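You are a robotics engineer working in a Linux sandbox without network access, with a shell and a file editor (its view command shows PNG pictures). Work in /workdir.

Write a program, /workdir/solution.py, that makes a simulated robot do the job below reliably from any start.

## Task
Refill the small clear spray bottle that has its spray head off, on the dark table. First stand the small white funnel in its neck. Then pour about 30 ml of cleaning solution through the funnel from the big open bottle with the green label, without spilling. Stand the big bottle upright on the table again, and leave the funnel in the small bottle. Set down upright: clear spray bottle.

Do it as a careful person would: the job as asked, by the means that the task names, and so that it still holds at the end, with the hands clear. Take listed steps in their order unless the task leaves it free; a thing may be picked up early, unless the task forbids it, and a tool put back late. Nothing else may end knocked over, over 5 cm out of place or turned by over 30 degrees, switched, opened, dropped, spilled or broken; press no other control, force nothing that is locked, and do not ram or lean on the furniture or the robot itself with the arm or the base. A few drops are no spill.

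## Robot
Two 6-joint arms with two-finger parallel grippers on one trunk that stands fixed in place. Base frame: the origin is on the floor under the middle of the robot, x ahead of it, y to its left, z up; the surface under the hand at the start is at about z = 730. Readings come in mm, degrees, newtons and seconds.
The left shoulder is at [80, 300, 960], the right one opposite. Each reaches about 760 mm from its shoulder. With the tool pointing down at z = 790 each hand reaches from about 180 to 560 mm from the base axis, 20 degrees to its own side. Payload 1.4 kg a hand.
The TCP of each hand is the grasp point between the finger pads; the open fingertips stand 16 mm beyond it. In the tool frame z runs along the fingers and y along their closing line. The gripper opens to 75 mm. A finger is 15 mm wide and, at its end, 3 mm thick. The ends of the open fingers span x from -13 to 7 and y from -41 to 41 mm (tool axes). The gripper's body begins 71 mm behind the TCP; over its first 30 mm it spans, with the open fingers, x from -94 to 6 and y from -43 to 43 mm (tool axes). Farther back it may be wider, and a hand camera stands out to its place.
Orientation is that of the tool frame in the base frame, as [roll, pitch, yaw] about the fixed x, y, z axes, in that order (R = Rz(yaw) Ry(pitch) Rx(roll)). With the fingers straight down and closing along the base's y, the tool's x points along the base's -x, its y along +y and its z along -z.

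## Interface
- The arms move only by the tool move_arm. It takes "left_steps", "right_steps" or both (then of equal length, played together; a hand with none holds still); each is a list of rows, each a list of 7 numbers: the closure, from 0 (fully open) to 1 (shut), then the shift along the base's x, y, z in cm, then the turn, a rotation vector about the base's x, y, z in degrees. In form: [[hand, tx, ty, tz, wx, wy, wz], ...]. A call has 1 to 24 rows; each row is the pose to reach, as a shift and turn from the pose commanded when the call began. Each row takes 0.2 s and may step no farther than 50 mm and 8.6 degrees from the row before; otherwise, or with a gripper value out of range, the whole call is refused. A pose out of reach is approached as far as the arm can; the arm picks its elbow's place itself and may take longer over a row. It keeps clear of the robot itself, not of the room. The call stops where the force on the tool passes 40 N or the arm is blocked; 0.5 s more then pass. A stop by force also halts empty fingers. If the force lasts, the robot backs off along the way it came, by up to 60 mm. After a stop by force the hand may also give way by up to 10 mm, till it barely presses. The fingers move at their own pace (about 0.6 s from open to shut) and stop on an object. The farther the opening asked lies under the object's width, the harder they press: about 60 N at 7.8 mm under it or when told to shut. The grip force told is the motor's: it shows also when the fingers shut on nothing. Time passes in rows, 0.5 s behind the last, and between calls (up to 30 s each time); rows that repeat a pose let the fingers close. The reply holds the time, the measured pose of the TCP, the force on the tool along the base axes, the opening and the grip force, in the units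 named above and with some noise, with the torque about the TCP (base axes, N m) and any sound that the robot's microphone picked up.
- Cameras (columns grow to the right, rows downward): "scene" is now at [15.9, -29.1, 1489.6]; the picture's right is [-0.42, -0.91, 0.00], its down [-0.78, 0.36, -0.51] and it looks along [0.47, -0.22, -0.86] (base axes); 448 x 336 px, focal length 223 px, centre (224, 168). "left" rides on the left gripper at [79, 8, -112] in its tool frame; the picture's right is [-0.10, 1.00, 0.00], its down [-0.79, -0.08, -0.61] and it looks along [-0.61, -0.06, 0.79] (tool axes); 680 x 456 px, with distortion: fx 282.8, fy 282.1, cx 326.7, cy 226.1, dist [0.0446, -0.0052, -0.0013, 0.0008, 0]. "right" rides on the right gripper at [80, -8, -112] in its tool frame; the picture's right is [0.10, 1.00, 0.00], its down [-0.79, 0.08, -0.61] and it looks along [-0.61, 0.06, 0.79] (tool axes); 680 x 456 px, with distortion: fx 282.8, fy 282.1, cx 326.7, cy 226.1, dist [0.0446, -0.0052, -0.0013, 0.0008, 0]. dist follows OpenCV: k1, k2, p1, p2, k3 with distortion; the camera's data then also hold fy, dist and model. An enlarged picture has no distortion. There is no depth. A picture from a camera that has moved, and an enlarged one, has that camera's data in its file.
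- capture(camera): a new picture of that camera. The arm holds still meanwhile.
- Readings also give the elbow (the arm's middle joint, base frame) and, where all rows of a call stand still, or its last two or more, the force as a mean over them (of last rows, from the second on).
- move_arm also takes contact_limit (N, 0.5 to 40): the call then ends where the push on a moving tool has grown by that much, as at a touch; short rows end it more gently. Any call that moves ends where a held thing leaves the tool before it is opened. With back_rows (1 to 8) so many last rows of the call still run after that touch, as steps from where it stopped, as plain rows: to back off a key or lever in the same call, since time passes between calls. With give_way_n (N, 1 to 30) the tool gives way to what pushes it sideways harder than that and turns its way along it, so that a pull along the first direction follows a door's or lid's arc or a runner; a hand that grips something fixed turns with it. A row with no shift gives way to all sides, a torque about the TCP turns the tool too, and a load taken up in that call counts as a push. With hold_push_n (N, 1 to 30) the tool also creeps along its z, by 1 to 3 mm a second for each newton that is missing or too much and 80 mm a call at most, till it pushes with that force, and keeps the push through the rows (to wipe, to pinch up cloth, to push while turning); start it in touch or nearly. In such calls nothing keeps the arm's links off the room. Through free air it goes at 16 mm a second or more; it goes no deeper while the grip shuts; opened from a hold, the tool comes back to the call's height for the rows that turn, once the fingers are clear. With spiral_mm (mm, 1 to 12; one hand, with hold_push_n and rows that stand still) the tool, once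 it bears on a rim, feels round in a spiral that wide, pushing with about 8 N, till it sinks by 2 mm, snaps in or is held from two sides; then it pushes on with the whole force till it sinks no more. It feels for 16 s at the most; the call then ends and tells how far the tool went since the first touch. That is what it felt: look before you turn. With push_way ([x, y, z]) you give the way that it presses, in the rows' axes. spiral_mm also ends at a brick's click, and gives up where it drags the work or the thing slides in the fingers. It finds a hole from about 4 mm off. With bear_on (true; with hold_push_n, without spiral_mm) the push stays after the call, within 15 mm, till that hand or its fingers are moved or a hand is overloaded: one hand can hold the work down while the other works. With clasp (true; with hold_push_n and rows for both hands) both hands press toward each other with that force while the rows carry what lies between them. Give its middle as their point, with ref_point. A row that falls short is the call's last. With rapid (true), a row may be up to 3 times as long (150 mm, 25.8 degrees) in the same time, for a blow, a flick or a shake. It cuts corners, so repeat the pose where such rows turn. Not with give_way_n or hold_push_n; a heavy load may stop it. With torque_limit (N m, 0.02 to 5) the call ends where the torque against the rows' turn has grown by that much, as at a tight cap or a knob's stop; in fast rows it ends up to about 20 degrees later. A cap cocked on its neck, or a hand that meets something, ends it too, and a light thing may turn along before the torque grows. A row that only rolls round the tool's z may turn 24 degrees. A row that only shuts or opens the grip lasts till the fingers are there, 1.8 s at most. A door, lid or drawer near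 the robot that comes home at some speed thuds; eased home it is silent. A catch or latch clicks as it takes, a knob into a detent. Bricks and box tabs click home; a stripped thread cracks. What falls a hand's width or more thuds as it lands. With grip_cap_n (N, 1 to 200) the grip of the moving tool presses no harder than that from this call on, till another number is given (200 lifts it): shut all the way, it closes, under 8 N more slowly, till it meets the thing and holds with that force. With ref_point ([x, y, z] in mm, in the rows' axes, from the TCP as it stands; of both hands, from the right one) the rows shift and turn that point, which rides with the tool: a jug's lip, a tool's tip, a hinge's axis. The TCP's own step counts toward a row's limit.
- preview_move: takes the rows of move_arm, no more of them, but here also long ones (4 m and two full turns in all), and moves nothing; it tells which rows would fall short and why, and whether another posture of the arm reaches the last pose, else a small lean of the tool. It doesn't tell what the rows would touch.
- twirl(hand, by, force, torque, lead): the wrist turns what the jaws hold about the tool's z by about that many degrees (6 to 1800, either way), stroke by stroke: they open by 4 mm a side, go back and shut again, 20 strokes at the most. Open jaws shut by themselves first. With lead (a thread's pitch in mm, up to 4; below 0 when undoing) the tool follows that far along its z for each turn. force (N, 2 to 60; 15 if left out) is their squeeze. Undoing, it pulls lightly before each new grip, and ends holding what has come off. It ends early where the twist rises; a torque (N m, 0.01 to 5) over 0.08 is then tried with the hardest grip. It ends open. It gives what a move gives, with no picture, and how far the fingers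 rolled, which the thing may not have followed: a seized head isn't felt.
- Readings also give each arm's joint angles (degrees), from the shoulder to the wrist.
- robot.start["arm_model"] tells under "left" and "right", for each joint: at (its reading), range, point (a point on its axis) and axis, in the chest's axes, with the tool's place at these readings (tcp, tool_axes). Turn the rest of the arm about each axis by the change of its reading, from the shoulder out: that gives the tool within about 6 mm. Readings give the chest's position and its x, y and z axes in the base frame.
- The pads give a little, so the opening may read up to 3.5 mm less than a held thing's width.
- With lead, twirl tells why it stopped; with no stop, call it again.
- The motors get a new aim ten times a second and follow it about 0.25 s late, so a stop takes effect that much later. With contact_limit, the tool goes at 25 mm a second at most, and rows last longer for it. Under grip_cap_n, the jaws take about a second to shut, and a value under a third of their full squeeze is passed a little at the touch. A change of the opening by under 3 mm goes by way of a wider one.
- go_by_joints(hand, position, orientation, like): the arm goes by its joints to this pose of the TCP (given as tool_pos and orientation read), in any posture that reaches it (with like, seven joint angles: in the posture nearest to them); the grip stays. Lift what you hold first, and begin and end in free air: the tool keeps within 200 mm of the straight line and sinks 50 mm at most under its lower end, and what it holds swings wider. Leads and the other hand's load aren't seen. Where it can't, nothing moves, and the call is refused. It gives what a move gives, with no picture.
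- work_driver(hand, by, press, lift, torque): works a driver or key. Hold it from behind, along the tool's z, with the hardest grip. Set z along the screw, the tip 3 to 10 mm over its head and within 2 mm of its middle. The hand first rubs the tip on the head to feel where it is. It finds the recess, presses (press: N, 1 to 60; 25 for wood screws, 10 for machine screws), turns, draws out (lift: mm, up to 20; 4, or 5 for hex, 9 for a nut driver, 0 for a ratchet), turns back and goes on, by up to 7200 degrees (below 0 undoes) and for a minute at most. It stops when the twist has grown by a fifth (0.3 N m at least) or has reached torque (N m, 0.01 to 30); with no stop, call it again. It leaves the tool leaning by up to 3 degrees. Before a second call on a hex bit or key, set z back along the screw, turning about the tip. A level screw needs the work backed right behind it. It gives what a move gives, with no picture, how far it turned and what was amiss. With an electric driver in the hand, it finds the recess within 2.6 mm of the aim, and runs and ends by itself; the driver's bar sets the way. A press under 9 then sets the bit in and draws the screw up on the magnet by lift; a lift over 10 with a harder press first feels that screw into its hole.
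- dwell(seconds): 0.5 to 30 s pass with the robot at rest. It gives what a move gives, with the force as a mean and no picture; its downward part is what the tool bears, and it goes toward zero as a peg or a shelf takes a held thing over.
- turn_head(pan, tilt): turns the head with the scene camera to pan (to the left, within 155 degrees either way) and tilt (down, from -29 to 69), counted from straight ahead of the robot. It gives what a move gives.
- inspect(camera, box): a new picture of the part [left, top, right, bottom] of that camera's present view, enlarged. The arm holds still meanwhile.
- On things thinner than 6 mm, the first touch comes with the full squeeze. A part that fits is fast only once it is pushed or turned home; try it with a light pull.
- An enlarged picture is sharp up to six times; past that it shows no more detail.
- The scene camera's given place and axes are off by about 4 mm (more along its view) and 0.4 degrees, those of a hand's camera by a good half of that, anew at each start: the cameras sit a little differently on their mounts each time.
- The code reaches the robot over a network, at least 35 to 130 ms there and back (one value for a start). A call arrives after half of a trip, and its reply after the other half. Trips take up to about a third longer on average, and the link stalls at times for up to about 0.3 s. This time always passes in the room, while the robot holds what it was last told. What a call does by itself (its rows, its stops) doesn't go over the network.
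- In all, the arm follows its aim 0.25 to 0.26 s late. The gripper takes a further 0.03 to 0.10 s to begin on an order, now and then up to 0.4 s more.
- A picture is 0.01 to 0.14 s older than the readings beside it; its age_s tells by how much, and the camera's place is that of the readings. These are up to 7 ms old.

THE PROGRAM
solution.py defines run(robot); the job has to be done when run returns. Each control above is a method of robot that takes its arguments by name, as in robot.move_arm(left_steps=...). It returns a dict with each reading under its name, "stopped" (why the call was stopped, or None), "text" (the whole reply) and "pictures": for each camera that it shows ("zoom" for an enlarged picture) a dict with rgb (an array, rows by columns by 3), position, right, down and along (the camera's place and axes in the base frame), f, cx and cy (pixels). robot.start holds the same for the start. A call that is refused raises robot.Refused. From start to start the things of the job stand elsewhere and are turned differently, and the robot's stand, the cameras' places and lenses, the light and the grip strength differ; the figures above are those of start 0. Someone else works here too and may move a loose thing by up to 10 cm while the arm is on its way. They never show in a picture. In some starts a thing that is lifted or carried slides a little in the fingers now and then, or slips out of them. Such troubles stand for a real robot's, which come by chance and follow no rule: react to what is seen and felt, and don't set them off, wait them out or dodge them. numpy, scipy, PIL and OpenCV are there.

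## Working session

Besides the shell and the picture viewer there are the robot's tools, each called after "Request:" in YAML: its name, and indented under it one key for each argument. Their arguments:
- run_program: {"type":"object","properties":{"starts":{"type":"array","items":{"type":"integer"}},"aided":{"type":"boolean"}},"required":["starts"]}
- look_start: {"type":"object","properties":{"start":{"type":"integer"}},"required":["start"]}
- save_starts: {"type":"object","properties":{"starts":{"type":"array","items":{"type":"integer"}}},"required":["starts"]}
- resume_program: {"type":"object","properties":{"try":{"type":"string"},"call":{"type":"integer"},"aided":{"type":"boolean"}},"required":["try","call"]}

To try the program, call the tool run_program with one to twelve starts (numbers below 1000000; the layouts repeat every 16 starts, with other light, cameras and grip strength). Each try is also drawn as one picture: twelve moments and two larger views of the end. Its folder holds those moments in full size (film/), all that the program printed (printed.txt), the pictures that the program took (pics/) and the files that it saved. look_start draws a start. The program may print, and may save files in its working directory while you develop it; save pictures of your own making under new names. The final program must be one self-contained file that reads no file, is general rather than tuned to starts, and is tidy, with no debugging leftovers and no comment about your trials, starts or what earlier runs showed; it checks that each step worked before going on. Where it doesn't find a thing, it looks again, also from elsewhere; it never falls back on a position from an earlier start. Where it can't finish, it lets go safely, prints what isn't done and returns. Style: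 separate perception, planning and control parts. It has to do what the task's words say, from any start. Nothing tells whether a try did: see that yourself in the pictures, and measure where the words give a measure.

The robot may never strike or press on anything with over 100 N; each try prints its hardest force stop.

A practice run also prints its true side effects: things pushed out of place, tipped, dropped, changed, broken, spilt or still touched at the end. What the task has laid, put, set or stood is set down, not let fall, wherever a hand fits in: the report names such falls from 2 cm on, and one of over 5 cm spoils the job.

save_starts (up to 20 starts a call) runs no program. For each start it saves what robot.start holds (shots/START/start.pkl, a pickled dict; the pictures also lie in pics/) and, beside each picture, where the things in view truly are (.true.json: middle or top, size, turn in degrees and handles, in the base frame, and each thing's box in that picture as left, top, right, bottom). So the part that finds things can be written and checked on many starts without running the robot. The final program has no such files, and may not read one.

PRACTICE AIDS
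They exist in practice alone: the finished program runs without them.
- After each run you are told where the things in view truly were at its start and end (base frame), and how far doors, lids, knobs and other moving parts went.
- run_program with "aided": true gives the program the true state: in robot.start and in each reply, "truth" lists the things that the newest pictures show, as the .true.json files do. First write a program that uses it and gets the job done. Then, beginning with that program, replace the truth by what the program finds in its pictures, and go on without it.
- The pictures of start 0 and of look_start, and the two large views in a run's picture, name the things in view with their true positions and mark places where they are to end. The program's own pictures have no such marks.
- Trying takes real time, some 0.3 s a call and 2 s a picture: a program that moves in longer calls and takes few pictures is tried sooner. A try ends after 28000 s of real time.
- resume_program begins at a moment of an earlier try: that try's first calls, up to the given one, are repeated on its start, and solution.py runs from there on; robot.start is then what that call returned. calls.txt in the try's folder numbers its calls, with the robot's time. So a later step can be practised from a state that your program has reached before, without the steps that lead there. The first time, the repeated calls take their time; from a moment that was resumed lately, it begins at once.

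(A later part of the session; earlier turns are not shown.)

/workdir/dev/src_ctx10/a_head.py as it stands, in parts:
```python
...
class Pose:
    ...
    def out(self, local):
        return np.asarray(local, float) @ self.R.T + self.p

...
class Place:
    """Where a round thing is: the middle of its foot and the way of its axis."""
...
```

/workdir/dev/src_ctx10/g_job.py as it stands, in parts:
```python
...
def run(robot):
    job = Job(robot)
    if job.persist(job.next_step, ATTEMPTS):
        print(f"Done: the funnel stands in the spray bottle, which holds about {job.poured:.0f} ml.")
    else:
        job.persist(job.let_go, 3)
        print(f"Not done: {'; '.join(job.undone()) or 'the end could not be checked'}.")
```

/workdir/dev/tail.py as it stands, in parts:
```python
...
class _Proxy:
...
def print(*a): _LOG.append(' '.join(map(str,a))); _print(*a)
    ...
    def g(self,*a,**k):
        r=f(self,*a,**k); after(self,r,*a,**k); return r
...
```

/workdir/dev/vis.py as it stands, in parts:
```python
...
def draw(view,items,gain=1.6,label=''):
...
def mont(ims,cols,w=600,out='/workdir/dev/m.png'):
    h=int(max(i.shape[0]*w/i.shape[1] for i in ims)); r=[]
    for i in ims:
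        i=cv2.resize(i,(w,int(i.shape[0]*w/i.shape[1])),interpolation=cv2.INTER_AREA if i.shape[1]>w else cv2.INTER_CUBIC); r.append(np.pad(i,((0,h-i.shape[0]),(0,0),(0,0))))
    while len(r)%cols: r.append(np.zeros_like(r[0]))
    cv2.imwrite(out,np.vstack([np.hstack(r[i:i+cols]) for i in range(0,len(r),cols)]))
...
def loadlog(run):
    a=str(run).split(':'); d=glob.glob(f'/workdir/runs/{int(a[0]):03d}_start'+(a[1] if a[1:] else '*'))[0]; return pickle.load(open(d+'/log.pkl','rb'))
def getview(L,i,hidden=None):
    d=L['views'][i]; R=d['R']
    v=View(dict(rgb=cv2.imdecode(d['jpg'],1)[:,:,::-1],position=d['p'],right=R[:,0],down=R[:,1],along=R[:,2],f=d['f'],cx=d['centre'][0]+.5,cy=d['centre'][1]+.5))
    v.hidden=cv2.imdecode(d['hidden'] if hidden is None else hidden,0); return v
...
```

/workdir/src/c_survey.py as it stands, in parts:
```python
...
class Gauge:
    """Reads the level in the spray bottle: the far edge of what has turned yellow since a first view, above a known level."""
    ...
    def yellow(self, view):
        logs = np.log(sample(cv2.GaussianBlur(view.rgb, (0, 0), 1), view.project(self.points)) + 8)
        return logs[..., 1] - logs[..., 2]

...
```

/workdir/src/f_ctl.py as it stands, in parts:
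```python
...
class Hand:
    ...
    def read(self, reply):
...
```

```bash
cd /workdir && cat > dev/t53.py <<'EOF'
exec(open('/workdir/dev/vis.py').read())
def fills(run):
    L=loadlog(run); d=glob.glob('/workdir/runs/%03d_start%s'%(int(run.split(':')[0]),run.split(':')[1]))[0]; out=[]; prev=None
    for l in open(d+'/log.txt'):
        w=l.split()
        if ' rim ' in l: out.append([]); prev=None
        if ' level ' in l: out[-1].append((int(w[3][1:])-1,float(w[5]),w[-1]))
    res=[]
    for ls in out:
        if not ls: continue
        f=[f for f in L['fits'] if f['view']<ls[0][0] and "bottle's body" in f['shape'] and L['views'][f['view']]['cam']==L['views'][ls[0][0]]['cam']][-1]
        res.append((getview(L,f['view']),Place(f['foot'],f['axis']),[(getview(L,i),lv,t) for i,lv,t in ls]))
    return res
if __name__=='__main__':
    first,pl,ls=fills('38:134')[1]; g=Gauge(first,pl,0); ims=[]
    print(g.heights[::16])
    print('first',np.median(g.first,1)[::16])
    for v,lv,t in ls[9::2]:
        print(t,lv,np.median(g.yellow(v)-g.first,axis=1)[::16]); v.hidden[:]=0; ims.append(draw(v,[],1.6,t)[::-1,::-1][:,150:-150].copy())
    mont(ims,6,300)
EOF
python3 dev/t53.py
```

```text
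[-6. -2.  2.  6. 10. 14. 18. 22. 26. 30. 34. 38. 42. 46. 50. 54. 58. 62. 66. 70.]
first [0.47 0.48 0.48 0.48 0.47 0.47 0.47 0.47 0.47 0.31 0.3  0.3  0.3  0.3  0.32 0.33 0.33 0.32 0.31 0.31]
t79 0.0 [-0.01 -0.01 -0.01 -0.    0.    0.01  0.   -0.    0.   -0.01 -0.    0.   -0.    0.   -0.    0.   -0.01 -0.01 -0.01 -0.  ]
t80 0.0 [-0.01 -0.01 -0.   -0.01 -0.   -0.   -0.   -0.   -0.   -0.01 -0.   -0.    0.01 -0.01  0.   -0.   -0.   -0.01 -0.01 -0.  ]
t82 0.0 [-0.01 -0.01 -0.01 -0.   -0.01 -0.01 -0.   -0.   -0.01  0.05  0.    0.    0.   -0.01  0.    0.   -0.   -0.01 -0.01 -0.  ]
t83 0.0 [-0.01 -0.01 -0.01 -0.01  0.01  0.   -0.01 -0.   -0.01  0.15  0.15 -0.   -0.   -0.    0.01 -0.   -0.   -0.01 -0.01 -0.  ]
t85 -6.0 [-0.    0.   -0.   -0.    0.    0.   -0.    0.   -0.    0.14  0.15  0.16  0.15  0.15  0.02  0.01 -0.   -0.01 -0.    0.  ]
t86 59.0 [-0.01 -0.01 -0.01 -0.01  0.    0.    0.01  0.   -0.    0.16  0.16  0.17  0.16  0.14  0.14  0.12  0.08 -0.01 -0.01 -0.  ]
```

View /workdir/dev/m.png

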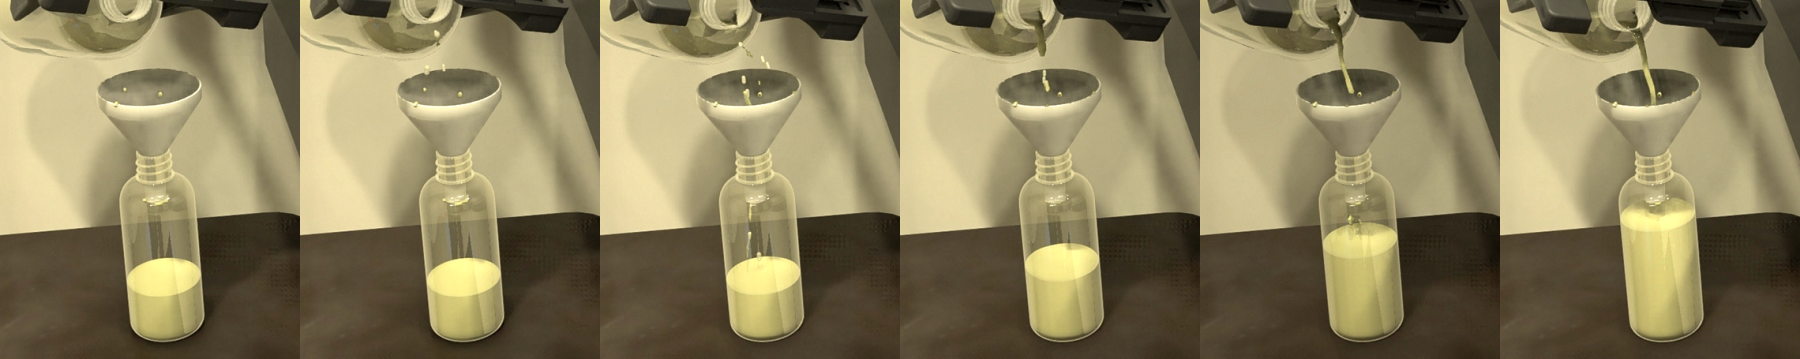

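```bash
cd /workdir && wc -l src/*.py && grep -n "class Gauge" -A 120 src/c_survey.py
```

```text
  109 src/a_head.py
  383 src/b_fit.py
  176 src/c_survey.py
  234 src/d_kin.py
  356 src/e_plan.py
  300 src/f_ctl.py
  441 src/g_job.py
 1999 total
151:class Gauge:
152-    """Reads the level in the spray bottle: the far edge of what has turned yellow since a first view, above a known level."""
153-
154-    RADIUS = 16.3
155-    FAINTEST = 0.028  # least change of the green-to-blue tint that counts as liquid
156-
157-    def __init__(self, view, place, known):
158-        away = unit(np.cross(np.cross(place.axis, place.foot - view.frame.p), place.axis))
159-        spokes = turn(np.arange(-39, 40, 3)[:, None] * place.axis) @ away
160-        self.heights = np.arange(known - 6, 72, 0.25)
161-        self.points = place.foot + self.RADIUS * spokes + self.heights[:, None, None] * place.axis
162-        self.first = self.yellow(view)
163-
164-    def yellow(self, view):
165-        logs = np.log(sample(cv2.GaussianBlur(view.rgb, (0, 0), 1), view.project(self.points)) + 8)
166-        return logs[..., 1] - logs[..., 2]
167-
168-    def level(self, view):
169-        """The level in mm, or 0 where no new liquid shows."""
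170-        change = np.median(self.yellow(view) - self.first, axis=1)
171-        gain = np.cumsum(change - self.FAINTEST)
172-        if gain.max() < 8 * self.FAINTEST:
173-            return 0.0
174-        top = np.argmax(gain)
175-        half = max(0.5 * np.median(change[max(top - 60, 0):top + 1]), self.FAINTEST)
176-        return float(self.heights[np.argmax(np.cumsum(change - half))])
```

```bash
cd /workdir && cat src/g_job.py
```

```text
# ======================================================================================
# The job
# ======================================================================================

WANTED_ML, ENOUGH_ML = 30.0, 26.0
FLOW = 3.6  # ml a second; a thinner stream may run down the bottle's outside
AFTERFLOW = 1.7  # seconds of flow that follow the last look, on average
FUNNEL_FORCE, BIG_FORCE = 12.0, 50.0
BIG_WEIGHT = 2.4
SPOUT_AIMS = (-0.7, -0.7, -2.0, 0.6, -3.0)  # ahead of the neck's middle; a hand that meets the rim yields forward
ATTEMPTS = 14


def millilitres(level):
    """What the spray bottle holds at a level."""
    return max(1.02 * (level - 3.5), 0.0)


def trend(marks):
    """The rate and the latest value of a line through some (time, value) marks."""
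    times, values = np.transpose(marks)
    return np.polyfit(times - times[-1], values, 1) if len(marks) > 1 else (0.0, values[0])


class Job:
    def __init__(self, robot):
        self.robot, self.rig = robot, Rig(robot)
        self.hands = self.rig.hands
        self.table = self.room = self.scene = None
        self.shunned = ()
        self.least_gap = 6.0
        self.doubt = 38.0  # how far the head and a hand may disagree on a place
        self.poured = 0.0

    # ---- Looking round and getting about ----

    def raise_hands(self):
        for hand in self.hands.values():
            if hand.pose.p[2] < TABLE_Z + 220:
                hand.go(hand.pose.shifted(50 * UP), 150, learn=False)
            hand.follow(joint_line(hand.joints, park_posture(hand.arm))[1:], learn=False)

    def survey(self):
        """Finds the things of the job, and looks again from elsewhere as long as one is missing."""
        held = {hand.load.shape for hand in self.hands.values() if hand.load}
        shapes = (SMALL, BIG) if held else (FUNNEL, SMALL, READY, BIG)
        for count, (view, doubt) in enumerate(chain(self.head_views(), self.hand_views())):
            seen = read_scene(view, self.table, shapes, doubt)
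            self.scene = self.scene.completed(seen) if count else seen
            if self.scene.missing() <= held:
                return
        raise Impasse("the funnel or a bottle can't be seen")

    def head_views(self):
        corners = np.array([[x, y, z] for x in (150, 850) for y in (-450, 450) for z in (TABLE_Z, TABLE_Z + 160)])
        for pan, tilt in ((0, 69), (-30, 60), (30, 60)):
            overview = self.rig.turn_head(pan, tilt)
            if self.table is None:
                self.table = table_outline(overview)
                self.room = room_border(self.table, np.vstack([self.body(hand) for hand in self.hands.values()]))
            yield self.rig.head.panorama(corners, overview), 1.0

    def hand_views(self):
        for spot in (np.array([x, y, TABLE_Z]) for x in (300, 550) for y in (0, -260, 260)):
            plan = self.plan(plan_vantage, spot) if depth_inside(self.table, spot[:2]) > -80 else None
            if plan:
                hand = self.hands[plan[0]]
                self.travel(hand, plan[1].posture)
                view = hand.camera.zoom(np.vstack([circle(spot + height * UP, UP, 190, 8) for height in (0, 130)]))
                self.travel(hand, park_posture(hand.arm))
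                yield view, 4.0

    def holder(self):
        return next((hand for hand in self.hands.values() if hand.load), None)

    def body(self, hand):
        return hand.arm.body(hand.joints, hand_balls(hand.opening))

    def space(self, hand):
        space = Space(hand.arm, self.scene, self.room, self.body(self.rig.other(hand)), hand_balls(hand.opening),
                      shunned=self.shunned, least_gap=self.least_gap)
        if hand.load is None:
            return space
        return replace(space, scene=self.scene.without(hand.load.shape), held=thing_balls(hand.load.shape, hand.load.held))

    def plan(self, planner, *details):
        return planner({side: self.space(hand) for side, hand in self.hands.items()},
                       {side: hand.camera.mount.p for side, hand in self.hands.items()}, *details)

    def travel(self, hand, posture):
        level_axis = hand.load.held.axis if hand.load and hand.load.shape is BIG else None
        path = route(self.space(hand), hand.joints, posture, level_axis)
        if path is None:
            raise Trouble(f"the {hand.side} arm has no clear way")
        hand.follow(path[1:], 150 if level_axis is None else 100, learn=False)

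    def parked(self, hand):
        return np.abs(hand.joints - park_posture(hand.arm)).max() < 4

    def calibrate(self, hand):
        for pitch in (33, 20):
            if not hand.camera.calibrated:
                self.travel(hand, park_posture(hand.arm, pitch))
                hand.camera.calibrate()

    def sight(self, hand, shape, guess, reach):
        """Looks at a thing with a hand's camera. One that has been moved calls for a new plan."""
        known = self.scene.place_of(shape)
        as_seen = Pose(guess.foot, turn(turn_between(known.axis, guess.axis)))
        others = [(other, Place(place.foot - known.foot, place.axis).out_of(as_seen)) for other, place in self.scene.without(shape).things]
        place = hand.camera.sight(shape, guess, reach, others)
        if np.linalg.norm(place.foot[:2] - known.foot[:2]) > self.doubt:
            self.doubt += 8
            raise Trouble(f"the {shape.name} seems to have been moved")
        return place

    # ---- Taking and letting go ----

    def approach(self, hand, shape, pick, steps, within):
        """Brings the open fingers round a thing, going on to the next step only when in line with it."""
        self.calibrate(hand)
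        self.travel(hand, pick.posture)
        place, stage = self.sight(hand, shape, self.scene.place_of(shape), 40), 0
        for count in range(len(steps) + 6):
            hand.go(pick.how.pose(place, *steps[stage]), 70, learn=count > 0)
            place = self.sight(hand, shape, place, 10)
            miss = np.abs(hand.pose.into(pick.how.pose(place, *steps[stage]).p))
            if stage + 1 == len(steps) and np.all(miss < np.array(within) * max(1 + 0.3 * (count - len(steps)), 1)):
                return place
            if stage + 1 < len(steps) and miss[1] < (9 if stage == 0 else 3.5) and miss.max() < 20:
                stage += 1
        raise Trouble(f"the fingers can't be brought round the {shape.name}")

    def grasp(self, hand, shape, place, force, above):
        hand.set_opening(2 * shape.radius + 5, 2, force)
        hand.set_opening(2 * shape.radius - 14, 6)
        hand.load = Load(shape, place.into(hand.pose), place, above)
        hand.check_load(strict=shape is FUNNEL)

    def release(self, hand):
        width, hand.load = 2 * hand.load.shape.radius, None
        hand.set_opening(min(width + 16, FULL_OPENING), 5)

    def draw_back(self, hand):
        space = self.space(hand)
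        if hand.pose.p[2] < TABLE_Z + 190 and space.gap(hand.joints[None])[0] < 40:
            hand.go(way_out(space, hand.pose) or hand.pose, 50, learn=False)

    def put_back(self, hand):
        load = hand.load
        while load.way_back:
            hand.go(load.way_back[-1], 60, learn=False)
            load.way_back = load.way_back[:-1]
        if np.linalg.norm(hand.load_place().foot - load.origin.foot) > 45:
            if load.shape is BIG:
                hand.check_load(strict=False)
                yaw = tool_yaw(hand.arm.poses([load.above])[0])
                for move in plan_standing(self.space(hand), load.held, self.scene.place_of(BIG), yaw)[:1]:
                    self.move_origin(load, move)
            self.travel(hand, load.above)
        self.set_down(hand)

    def move_origin(self, load, move):
        load.origin, load.above = moved(load.origin, *move.how), move.posture
        self.scene = self.scene.including(load.shape, moved(self.scene.place_of(load.shape), *move.how))

    def set_down(self, hand):
        """Sets the held thing down on its origin and lets go."""
        load = hand.load
        for gap in (40, 10, -1):
            if gap < 0 or hand.check_load(strict=False).foot[2] > load.origin.foot[2] + gap:
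                hand.go(hand.pose_for(Place(load.origin.foot + gap * UP, load.origin.axis)), 60 if gap > 0 else 20)
        load.weight = 0.0
        hand.go(hand.pose.shifted(-2 * UP), 20, learn=False)
        self.release(hand)

    def clear(self, hand):
        """Stands the big bottle back if this hand holds it, and takes the hand out of the head's view."""
        if hand.load and not hand.holds():
            print(f"The {hand.load.shape.name} has slipped out of the fingers.")
            hand.load = None
        if hand.load and hand.load.shape is BIG:
            self.put_back(hand)
        if hand.load is None and hand.opening < FULL_OPENING - 3:
            hand.set_opening(FULL_OPENING)
        if not self.parked(hand):
            self.draw_back(hand)
            self.travel(hand, park_posture(hand.arm))

    def clear_hands(self):
        first, second = sorted(self.hands.values(), key=lambda hand: (hand.load is None, hand.pose.p[2]))
        with suppress(Trouble):  # the second hand may be in its way
            self.clear(first)
        self.clear(second)
        self.clear(first)

    # ---- The funnel ----

    def seat_funnel(self):
        hand = self.holder()
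        if hand is None:
            plan = self.plan(plan_seating)
            if plan is None:
                return self.shift_funnel()
            hand = self.take_funnel(*plan[:2])
        seatings = plan_funnel_seating(self.space(hand), hand.camera.mount.p, hand.load.held)
        hand.load.uses += 1
        if not seatings or hand.load.uses > 3:
            self.put_back(hand)
            raise Trouble("this grip can't bring the funnel to the spray bottle")
        self.insert_funnel(hand, self.face_neck(hand, seatings))
        self.scene = self.scene.without(FUNNEL, SMALL).including(READY, self.scene.place_of(SMALL))
        self.release(hand)

    def shift_funnel(self):
        plan = self.plan(plan_funnel_shift)
        if plan is None:
            raise Impasse("no hand can bring the funnel to the spray bottle")
        hand = self.take_funnel(*plan[:2])
        self.move_origin(hand.load, plan[2])
        self.put_back(hand)

    def take_funnel(self, side, pick):
        hand = self.hands[side]
        funnel = self.approach(hand, FUNNEL, pick, FUNNEL_APPROACH[1:], (2.5, 1.0, 2.5))
        self.grasp(hand, FUNNEL, funnel, FUNNEL_FORCE, pick.posture)
        hand.go(hand.pose.shifted(20 * UP), 40, learn=False)
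        hand.go(pick.how.pose(funnel, 50, 35), 90, learn=False)
        return hand

    def funnel_and_bottle(self, hand, small, reach, lean, strict=False):
        """The place of the held funnel and a sighting of the spray bottle below it, from one picture."""
        view = hand.camera.zoom(np.vstack([FUNNEL.surface(hand.load_place()), SMALL.surface(small)]), 0.8 * reach + 3)
        funnel = hand.check_load(view, strict)
        FUNNEL.hide(view, funnel)
        return funnel, locate(view, SMALL, small, reach, lean)

    def face_neck(self, hand, seatings):
        """Goes above the spray bottle with a heading in which no glare lies behind it. Returns its place."""
        def look(seating):
            self.travel(hand, seating.posture)
            return self.funnel_and_bottle(hand, self.scene.place_of(SMALL), 40, 4.0, strict=True)[1]

        tried = []
        for seating in seatings:
            if len(tried) < 3 and all(angle_between(heading(seating.how), heading(other.how)) > 40 for other, _ in tried):
                tried.append((seating, look(seating)))
                if tried[-1][1].good and tried[-1][1].match > 0.84:
                    break
        seating, sighting = max(tried, key=lambda pair: pair[1].match)
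        sighting = sighting if seating is tried[-1][0] else look(seating)
        if not sighting.good:
            raise Trouble("the spray bottle isn't where it was")
        return sighting.place

    def insert_funnel(self, hand, small):
        """Lowers the held funnel's spout into the neck, aiming a little differently after each miss."""
        above = hand.pose_for(Place(small.at(SMALL.height + 20), small.axis))
        drift = hand.drift(above, small.axis)
        hand.go(above.shifted(drift), 45)
        small, ahead = Place(small.foot + drift, small.axis), unit(np.cross(hand.pose.R[:, 1], UP))
        for offset in SPOUT_AIMS:
            if self.thread_spout(hand, small, offset * ahead):
                return
            tip = upright_frame(small, SMALL.height).into(hand.load_place().foot)
            hand.go(hand.pose.shifted((14 - tip[2]) * small.axis), 20, learn=False)
        raise Trouble("the funnel won't go into the neck")

    def thread_spout(self, hand, small, offset):
        """Creeps down with a look after each step. Gives up where the hand stalls or the bottle yields."""
        heights, places = [], []
        for _ in range(30):
            funnel, sighting = self.funnel_and_bottle(hand, small, 8 if places else 14, 0.6)
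            if sighting.seen < 0.1 or sighting.match < 0.5:
                return False
            small, mouth = sighting.place, upright_frame(sighting.place, SMALL.height)
            tip = mouth.into(funnel.foot)
            heights, places = heights + [hand.pose.p[2]], places + [small]
            stalled = len(heights) > 2 and heights[-3] - heights[-1] < 1.0 and tip[2] < 7
            inside, to_seat = tip[2] < -3 and np.linalg.norm(tip[:2]) < 3.5, tip[2] + SMALL.height - SEAT
            if inside and to_seat < (12 if stalled else 4.5):
                return True
            yields = angle_between(small.axis, places[0].axis) > 1.6 or np.linalg.norm(mouth.p - places[-2:][0].at(SMALL.height)) > 2.3
            if stalled or (not inside and (tip[2] < -3 or (yields and tip[2] < 4))):
                return False
            miss = mouth.out([0, 0, tip[2]]) + (0 if inside else offset) - funnel.foot
            descent = min(7, to_seat - 1) if inside else np.clip(0.3 * tip[2], 2, 5)
            if not inside and tip[2] < 5 and np.linalg.norm(miss) > 2.6:
                if tip[2] < 1.5:
                    return False
                descent, heights = 0.0, []
            hand.creep(0.5 * miss - descent * small.axis)
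        return False

    # ---- The pour ----

    def fill(self):
        plan = self.plan(plan_filling)
        if plan is None:
            raise Impasse("no hand can pour from the solution bottle")
        side, pick, pour, lookout = plan
        hand = self.hands[side]
        watcher = self.rig.other(hand)
        self.calibrate(hand)
        self.travel(watcher, lookout.posture)
        ready = self.scene.place_of(READY)
        watched = watcher.camera.sight(READY, ready, 15 + 0.12 * np.linalg.norm(ready.foot - watcher.camera.frame().p))
        self.take_big(hand, pick)
        rim = self.bring_to_funnel(hand, pour)
        self.pour(hand, pour.how, rim, self.gauge(watcher, watched))
        self.put_back(hand)

    def take_big(self, hand, pick):
        big = self.approach(hand, BIG, pick, BIG_APPROACH, (4.0, 1.5, 3.0))
        self.grasp(hand, BIG, big, BIG_FORCE, pick.postures[-1])
        hand.load.weight = BIG_WEIGHT
        for step, speed in zip(BIG_LIFT, (30, 70, 90)):
            hand.go(pick.how.pose(big, *step), speed)
        hand.check_load(strict=False)

    def bring_to_funnel(self, hand, pour):
        """Brings the bottle's lip over the funnel. Returns the funnel's rim as this hand finds it."""
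        self.travel(hand, pour.posture)
        load, ready, reach = hand.load, self.scene.place_of(READY), 40
        for _ in range(3):
            big = hand.check_load()
            view = hand.camera.zoom(READY.surface(ready), 0.8 * reach + 3)
            BIG.hide(view, big, 2.0)
            sighting = locate(view, READY, ready, reach)
            if not sighting.good:
                raise Trouble("the spray bottle isn't where it was")
            ready, reach = sighting.place, 10
            bottle, funnel = fit_apart(view, ready)
            rim = Pose(funnel.place.at(READY.height), upright_frame(bottle.place).R)
            peek = pour.how.peek(load.held, rim)
            if np.linalg.norm(peek.p - hand.pose.p) < 6:
                break
            hand.go(peek, 50)
        rim = rim.shifted(hand.drift(pour.how.pose(load.held, rim, 80), rim.R[:, 2]))
        for pose in pour.how.entry(load.held, rim):
            load.way_back += (hand.pose,)
            hand.go(pose, 60)
        hand.check_load(strict=False)
        return rim

    def gauge(self, watcher, watched):
        """A function that measures the spray bottle's content, which has to stand where it was watched."""
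        ready = watcher.camera.sight(READY, watched, 10)
        if np.any(np.abs(watcher.camera.frame().into([ready.at(64), watched.at(64)]).T @ [1, -1]) > (6, 6, 20)):
            raise Trouble("the spray bottle has been moved")
        points = np.vstack([READY.surface(ready), ready.at(165)])
        first = watcher.camera.zoom(points, 8)
        gauge = Gauge(first, fit_apart(first, ready)[0].place)
        return lambda: millilitres(gauge.level(watcher.camera.zoom(points, 8)))

    def pour(self, hand, pour, rim, content):
        """Pours in one go or more, and measures after each when the funnel has run dry."""
        tilt = 70.0
        for steepest in range(86, 94):
            tilt = self.tip_over(hand, pour, rim, content, tilt, steepest)
            hand.go(pour.pose(hand.load.held, rim, tilt - 9), 150, learn=False)
            self.rig.wait(3.0)
            self.poured = content() or self.poured
            if self.poured >= ENOUGH_ML:
                return
            hand.check_load(strict=False)
            tilt = max(tilt - 5.0, 68.0)
        raise Impasse("too little runs out of the solution bottle")

    def tip_over(self, hand, pour, rim, content, tilt, steepest):
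        """Tips the bottle on little by little, till the level and its rise tell that it is enough or the bottle slides."""
        marks = [(self.rig.time, self.poured)]
        while True:
            rate, amount = trend(marks[-4:])
            if amount + AFTERFLOW * rate >= WANTED_ML or tilt >= steepest + (3 if rate > 1 else 0):
                return tilt
            tilt += np.clip(0.38 + 0.14 * (FLOW - rate), 0, 0.7) if self.poured > 0 else 1.0
            hand.go(pour.pose(hand.load.held, rim, tilt), 30, learn=tilt < 76)
            if hand.notice_slide():
                return tilt
            self.poured = max(self.poured, content())
            marks.append((self.rig.time, self.poured))

    # ---- The whole ----

    def undone(self):
        """What is still to be done, as far as is known."""
        seated = self.scene is not None and self.scene.place_of(READY) is not None
        standing_up = self.scene is not None and self.scene.place_of(BIG) is not None and self.holder() is None
        checks = ((seated, "the funnel isn't seen in the spray bottle"),
                  (self.poured >= ENOUGH_ML, f"only {self.poured:.0f} ml have been poured"),
                  (standing_up, "the solution bottle isn't seen standing free on the table"))
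        return [text for done, text in checks if not done]

    def next_step(self):
        """Looks round and does the next thing. Returns whether all is done."""
        if self.room is None:
            self.raise_hands()
        else:
            self.clear_hands()
        self.survey()
        if self.scene.place_of(READY) is None:
            self.seat_funnel()
        elif self.poured < ENOUGH_ML:
            self.fill()
        else:
            return True
        return False

    def let_go(self):
        hand = self.holder()
        if hand and hand.holds():
            self.put_back(hand)
        if self.room is not None:
            self.clear_hands()
        return True

    def persist(self, action, attempts):
        """Repeats an action till it tells that it is through. Returns whether it got there."""
        while attempts > 0:
            try:
                if action():
                    return True
                attempts -= 1
            except (Trouble, self.robot.Refused) as trouble:
                print(f"Trouble: {trouble}.")
                attempts -= getattr(trouble, "attempts", 1)
                self.shunned += tuple(hand.pose for hand in self.hands.values())
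                self.least_gap -= 4.0 * isinstance(trouble, Impasse)
        return False


def run(robot):
    job = Job(robot)
    if job.persist(job.next_step, ATTEMPTS):
        print(f"Done: the funnel stands in the spray bottle, which holds about {job.poured:.0f} ml.")
    else:
        job.persist(job.let_go, 3)
        print(f"Not done: {'; '.join(job.undone()) or 'the end could not be checked'}.")
```

```bash
cd /workdir && cat dev/t53.py; cat dev/ed.py; cat dev/build.sh; sed -n 1,150p src/c_survey.py
```

```text
exec(open('/workdir/dev/vis.py').read())
def fills(run):
    L=loadlog(run); d=glob.glob('/workdir/runs/%03d_start%s'%(int(run.split(':')[0]),run.split(':')[1]))[0]; out=[]; prev=None
    for l in open(d+'/log.txt'):
        w=l.split()
        if ' rim ' in l: out.append([]); prev=None
        if ' level ' in l: out[-1].append((int(w[3][1:])-1,float(w[5]),w[-1]))
    res=[]
    for ls in out:
        if not ls: continue
        f=[f for f in L['fits'] if f['view']<ls[0][0] and "bottle's body" in f['shape'] and L['views'][f['view']]['cam']==L['views'][ls[0][0]]['cam']][-1]
        res.append((getview(L,f['view']),Place(f['foot'],f['axis']),[(getview(L,i),lv,t) for i,lv,t in ls]))
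    return res
if __name__=='__main__':
    first,pl,ls=fills('38:134')[1]; g=Gauge(first,pl,0); ims=[]
    print(g.heights[::16])
    print('first',np.median(g.first,1)[::16])
    for v,lv,t in ls[9::2]:
        print(t,lv,np.median(g.yellow(v)-g.first,axis=1)[::16]); v.hidden[:]=0; ims.append(draw(v,[],1.6,t)[::-1,::-1][:,150:-150].copy())
    mont(ims,6,300)
def sub(f,a,b,n=1):
    f=f if '/' in f else __import__('glob').glob('/workdir/src/%s_*.py'%f)[0]
    s=open(f).read(); assert a in s,(f,a); open(f,'w').write(s.replace(a,b) if n==0 else s.replace(a,b,n))
def cut(f,a,b,new):
    f=f if '/' in f else __import__('glob').glob('/workdir/src/%s_*.py'%f)[0]
    s=open(f).read(); i=s.index(a); j=s.index(b,i) if b else len(s); open(f,'w').write(s[:i]+new+s[j:])
#!/bin/bash
# build.sh [extra files...] : dev build.  build.sh final : the clean program
cd /workdir
if [ "$1" = final ]; then cat src/[a-y]_*.py > solution.py; else cat src/[a-y]_*.py "$@" dev/tail.py > solution.py; fi
python3 -m py_compile solution.py && wc -l solution.py


PLACE_SD = np.array([5.0, 5.0, 2.0])  # how far a thing may seem off its spot for each degree of doubt


def closed_hull(points):
    hull = cv2.approxPolyDP(cv2.convexHull(np.asarray(points, np.float32)), 6.0, True)
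    hull = cv2.convexHull(hull)[:, 0].astype(float)
    return np.vstack([hull, hull[:1]])


def table_outline(overview):
    """The closed border (x, y) of the dark table top as far as it shows."""
    bright = overview.tones(1.0)[..., 0]
    free = overview.hidden == 0
    dark_level, light_level = np.percentile(bright[free], [12, 92])
    dark = ndimage.binary_opening((bright < 0.62 * dark_level + 0.38 * light_level) & free, iterations=3)
    labels, _ = ndimage.label(dark)
    rows, columns = np.nonzero(labels == 1 + np.argmax(np.bincount(labels[dark], minlength=2)[1:]))
    return closed_hull(overview.on_level(np.c_[columns, rows], TABLE_Z)[:, :2])


def scan_table(view, maps, shape, places, count):
    """The best few places for a thing within 20 mm of some places on the table."""
    steps = np.arange(-20, 20, 2.5)
    shifts = np.stack(np.meshgrid(steps, steps, [0.0]), -1).reshape(-1, 3)
    found = []
    for place in places:
        points, normals = shape.outline(view, place, 80)
        pixels = np.round(view.project(points + shifts[:, None])).astype(int)
        u, v = np.clip(pixels, 0, np.array(view.size) - 1).transpose(2, 0, 1)
        ways = np.argmax(normals @ EDGE_WAYS.T, 1)
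        crosswise = sum(maps[(ways + aside) % len(EDGE_WAYS), v, u] for aside in (-5, 5))  # high in any busy pattern
        scores = np.mean(maps[ways, v, u] - 0.25 * crosswise, 1)
        found.append((scores.max(), Place(place.foot + shifts[np.argmax(scores)], place.axis)))
    best = []
    for _, place in sorted(found, key=lambda pair: -pair[0]):
        rivals = [other for other in best if np.linalg.norm(place.at(shape.height / 2) - other.at(shape.height / 2)) < 45]
        if len(rivals) < 2 and all(np.linalg.norm(place.foot - other.foot) > 15 for other in rivals):
            best.append(place)
        if len(best) == count:
            break
    return best


def spots_near(view, marked, spots, height, reach, least):
    """Those of some spots near which, at a height over the table, more than a few marked pixels lie."""
    rows, columns = np.nonzero((marked & (view.hidden == 0))[::4, ::4])
    points = view.on_level(4 * np.c_[columns, rows], TABLE_Z + height)[:, :2]
    return [spot for spot in spots if np.sum(np.linalg.norm(points - spot, axis=1) < reach) > least]


def lying(xy, yaw):
    """The place of a funnel that lies on its side, its middle over xy and its mouth toward yaw."""
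    axis = turn([0, 0, yaw]) @ turn([0, 69.5, 0]) @ UP
    return Place(np.array([xy[0], xy[1], TABLE_Z + 15.5]) - 30 * axis, axis)


def lying_funnel(view, maps, spots, doubt):
    """The best sighting of a funnel on its side near some spots."""
    bright = view.tones(1.5)[..., 0]
    spots = spots_near(view, bright > np.percentile(bright[view.hidden == 0], 15) + 0.7, spots, 20, 50, 8)
    places = scan_table(view, maps, FUNNEL, [lying(spot, yaw) for spot in spots for yaw in range(0, 360, 20)], 30)
    return max((fit(view, FUNNEL, place, place, doubt * PLACE_SD, 8, 3.0) for place in places),
               key=lambda sighting: sighting.weight, default=None)


def with_one_funnel(view, trials):
    """Drops the trials that go against the better guess: the funnel stands in the spray bottle, or it doesn't."""
    cones = [fit_apart(view, sighting.place)[1] for shape, sighting in trials if shape is READY and sighting.match > 0.45]
    on_table = max((sighting.match for shape, sighting in trials if shape is FUNNEL), default=0)
    seated = any(cone.good and cone.match > max(on_table, 0.6) for cone in cones)
    return [trial for trial in trials if trial[0] not in ((FUNNEL, SMALL) if seated else (READY,))]


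def things_on_table(view, spots, shapes, doubt):
    """(shape, place) of what is near some spots. The best matches are taken first and hide what is behind them."""
    maps = edge_maps(view, 1.0, 3)
    spots = spots_near(view, maps.max(0) > 0.75, spots, 40, 55, 3)
    trials = with_one_funnel(view, [
        (shape, fit(view, shape, place, place, doubt * PLACE_SD, doubt, 2.0)) for shape in shapes
        for place in scan_table(view, maps, shape, map(standing, spots), 6 if shape is CAPPED else 3)])
    if max((sighting.match for shape, sighting in trials if shape is FUNNEL), default=1) < 0.8:
        on_side = lying_funnel(view, maps, spots, doubt)
        trials += [(FUNNEL, on_side)] if on_side else []
    things, robot_hides = [], view.hidden
    for shape, first in sorted(trials, key=lambda trial: -trial[1].weight):
        foot, view.hidden = first.place.foot, robot_hides.copy()
        taken = any(np.linalg.norm(place.foot - foot) < 22 or other is shape is not CAPPED for other, place in things)
        if taken or first.match < 0.45:
            continue
        hide_nearer(view, things, first.place)
        sighting = judged(view, shape, fit(view, shape, first.place, first.place, doubt * PLACE_SD, doubt, 1.0))
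        if sighting.seen > 0.3 and sighting.match > max(0.6, 1.1 - sighting.seen):
            things.append((shape, sighting.place))
    for shape, place in things:
        shape.hide(view, place, 2.0)
    return [(shape, standing(place.foot) if place.upright else lying(place.at(30), yaw_of(place.axis))) for shape, place in things]


def litter(view, table):
    """Spots (x, y) where something light or coloured lies on the table."""
    tones = view.tones(1.5)[::3, ::3]
    plain = ndimage.median_filter(tones[::4, ::4], (13, 13, 1))
    odd = tones - cv2.resize(plain, tones.shape[1::-1])
    rows, columns = np.nonzero(((odd[..., 0] > 0.7) | (np.abs(odd[..., 1]) > 0.3)) & (view.hidden[::3, ::3] == 0))
    spots = view.on_level(3 * np.c_[columns, rows], TABLE_Z + 12)[:, :2]
    cells, counts = np.unique(np.round(spots[depth_inside(table, spots) > 12] / 14), axis=0, return_counts=True)
    return 14 * cells[counts > 3]


@dataclass
class Scene:
    """The table's border, what is on it as (shape, place), and spots of low litter."""
    table: np.ndarray
    things: list
    litter: np.ndarray

    def place_of(self, shape):
        return next((place for other, place in self.things if other is shape), None)

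    def without(self, *shapes):
        return Scene(self.table, [thing for thing in self.things if thing[0] not in shapes], self.litter)

    def including(self, shape, place):
        return Scene(self.table, self.without(shape).things + [(shape, place)], self.litter)

    def missing(self):
        needed = (FUNNEL, SMALL, BIG) if self.place_of(READY) is None else (BIG,)
        return {shape for shape in needed if self.place_of(shape) is None}

    def completed(self, other):
        """With the missing things that another scene has, in the stead of what they were taken for."""
        things, litter = self.things, self.litter
        for shape, place in other.things:
            wanted = shape in self.missing() or (shape is READY and self.missing() - {BIG})
            apart = [np.linalg.norm(known.at(30) - place.at(30)) > kind.radius + 15 for kind, known in things]
            if wanted and all(clear or kind is not BIG for clear, (kind, _) in zip(apart, things)):
                things = [thing for clear, thing in zip(apart, things) if clear] + [(shape, place)]
                litter = litter[np.linalg.norm(litter - place.at(30)[:2], axis=1) > 60]
        return Scene(self.table, things, litter)


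def read_scene(view, table, shapes, doubt=1.0):
    """What a large view shows on the table; doubt is by how many degrees the camera's pose may be off."""
    spots = np.stack(np.meshgrid(np.arange(130, 950, 40.0), np.arange(-900, 901, 40.0)), -1).reshape(-1, 2)
    things = things_on_table(view, spots[depth_inside(table, spots) > -60], (*shapes, CAPPED), doubt)
    return Scene(table, things, litter(view, table))
```

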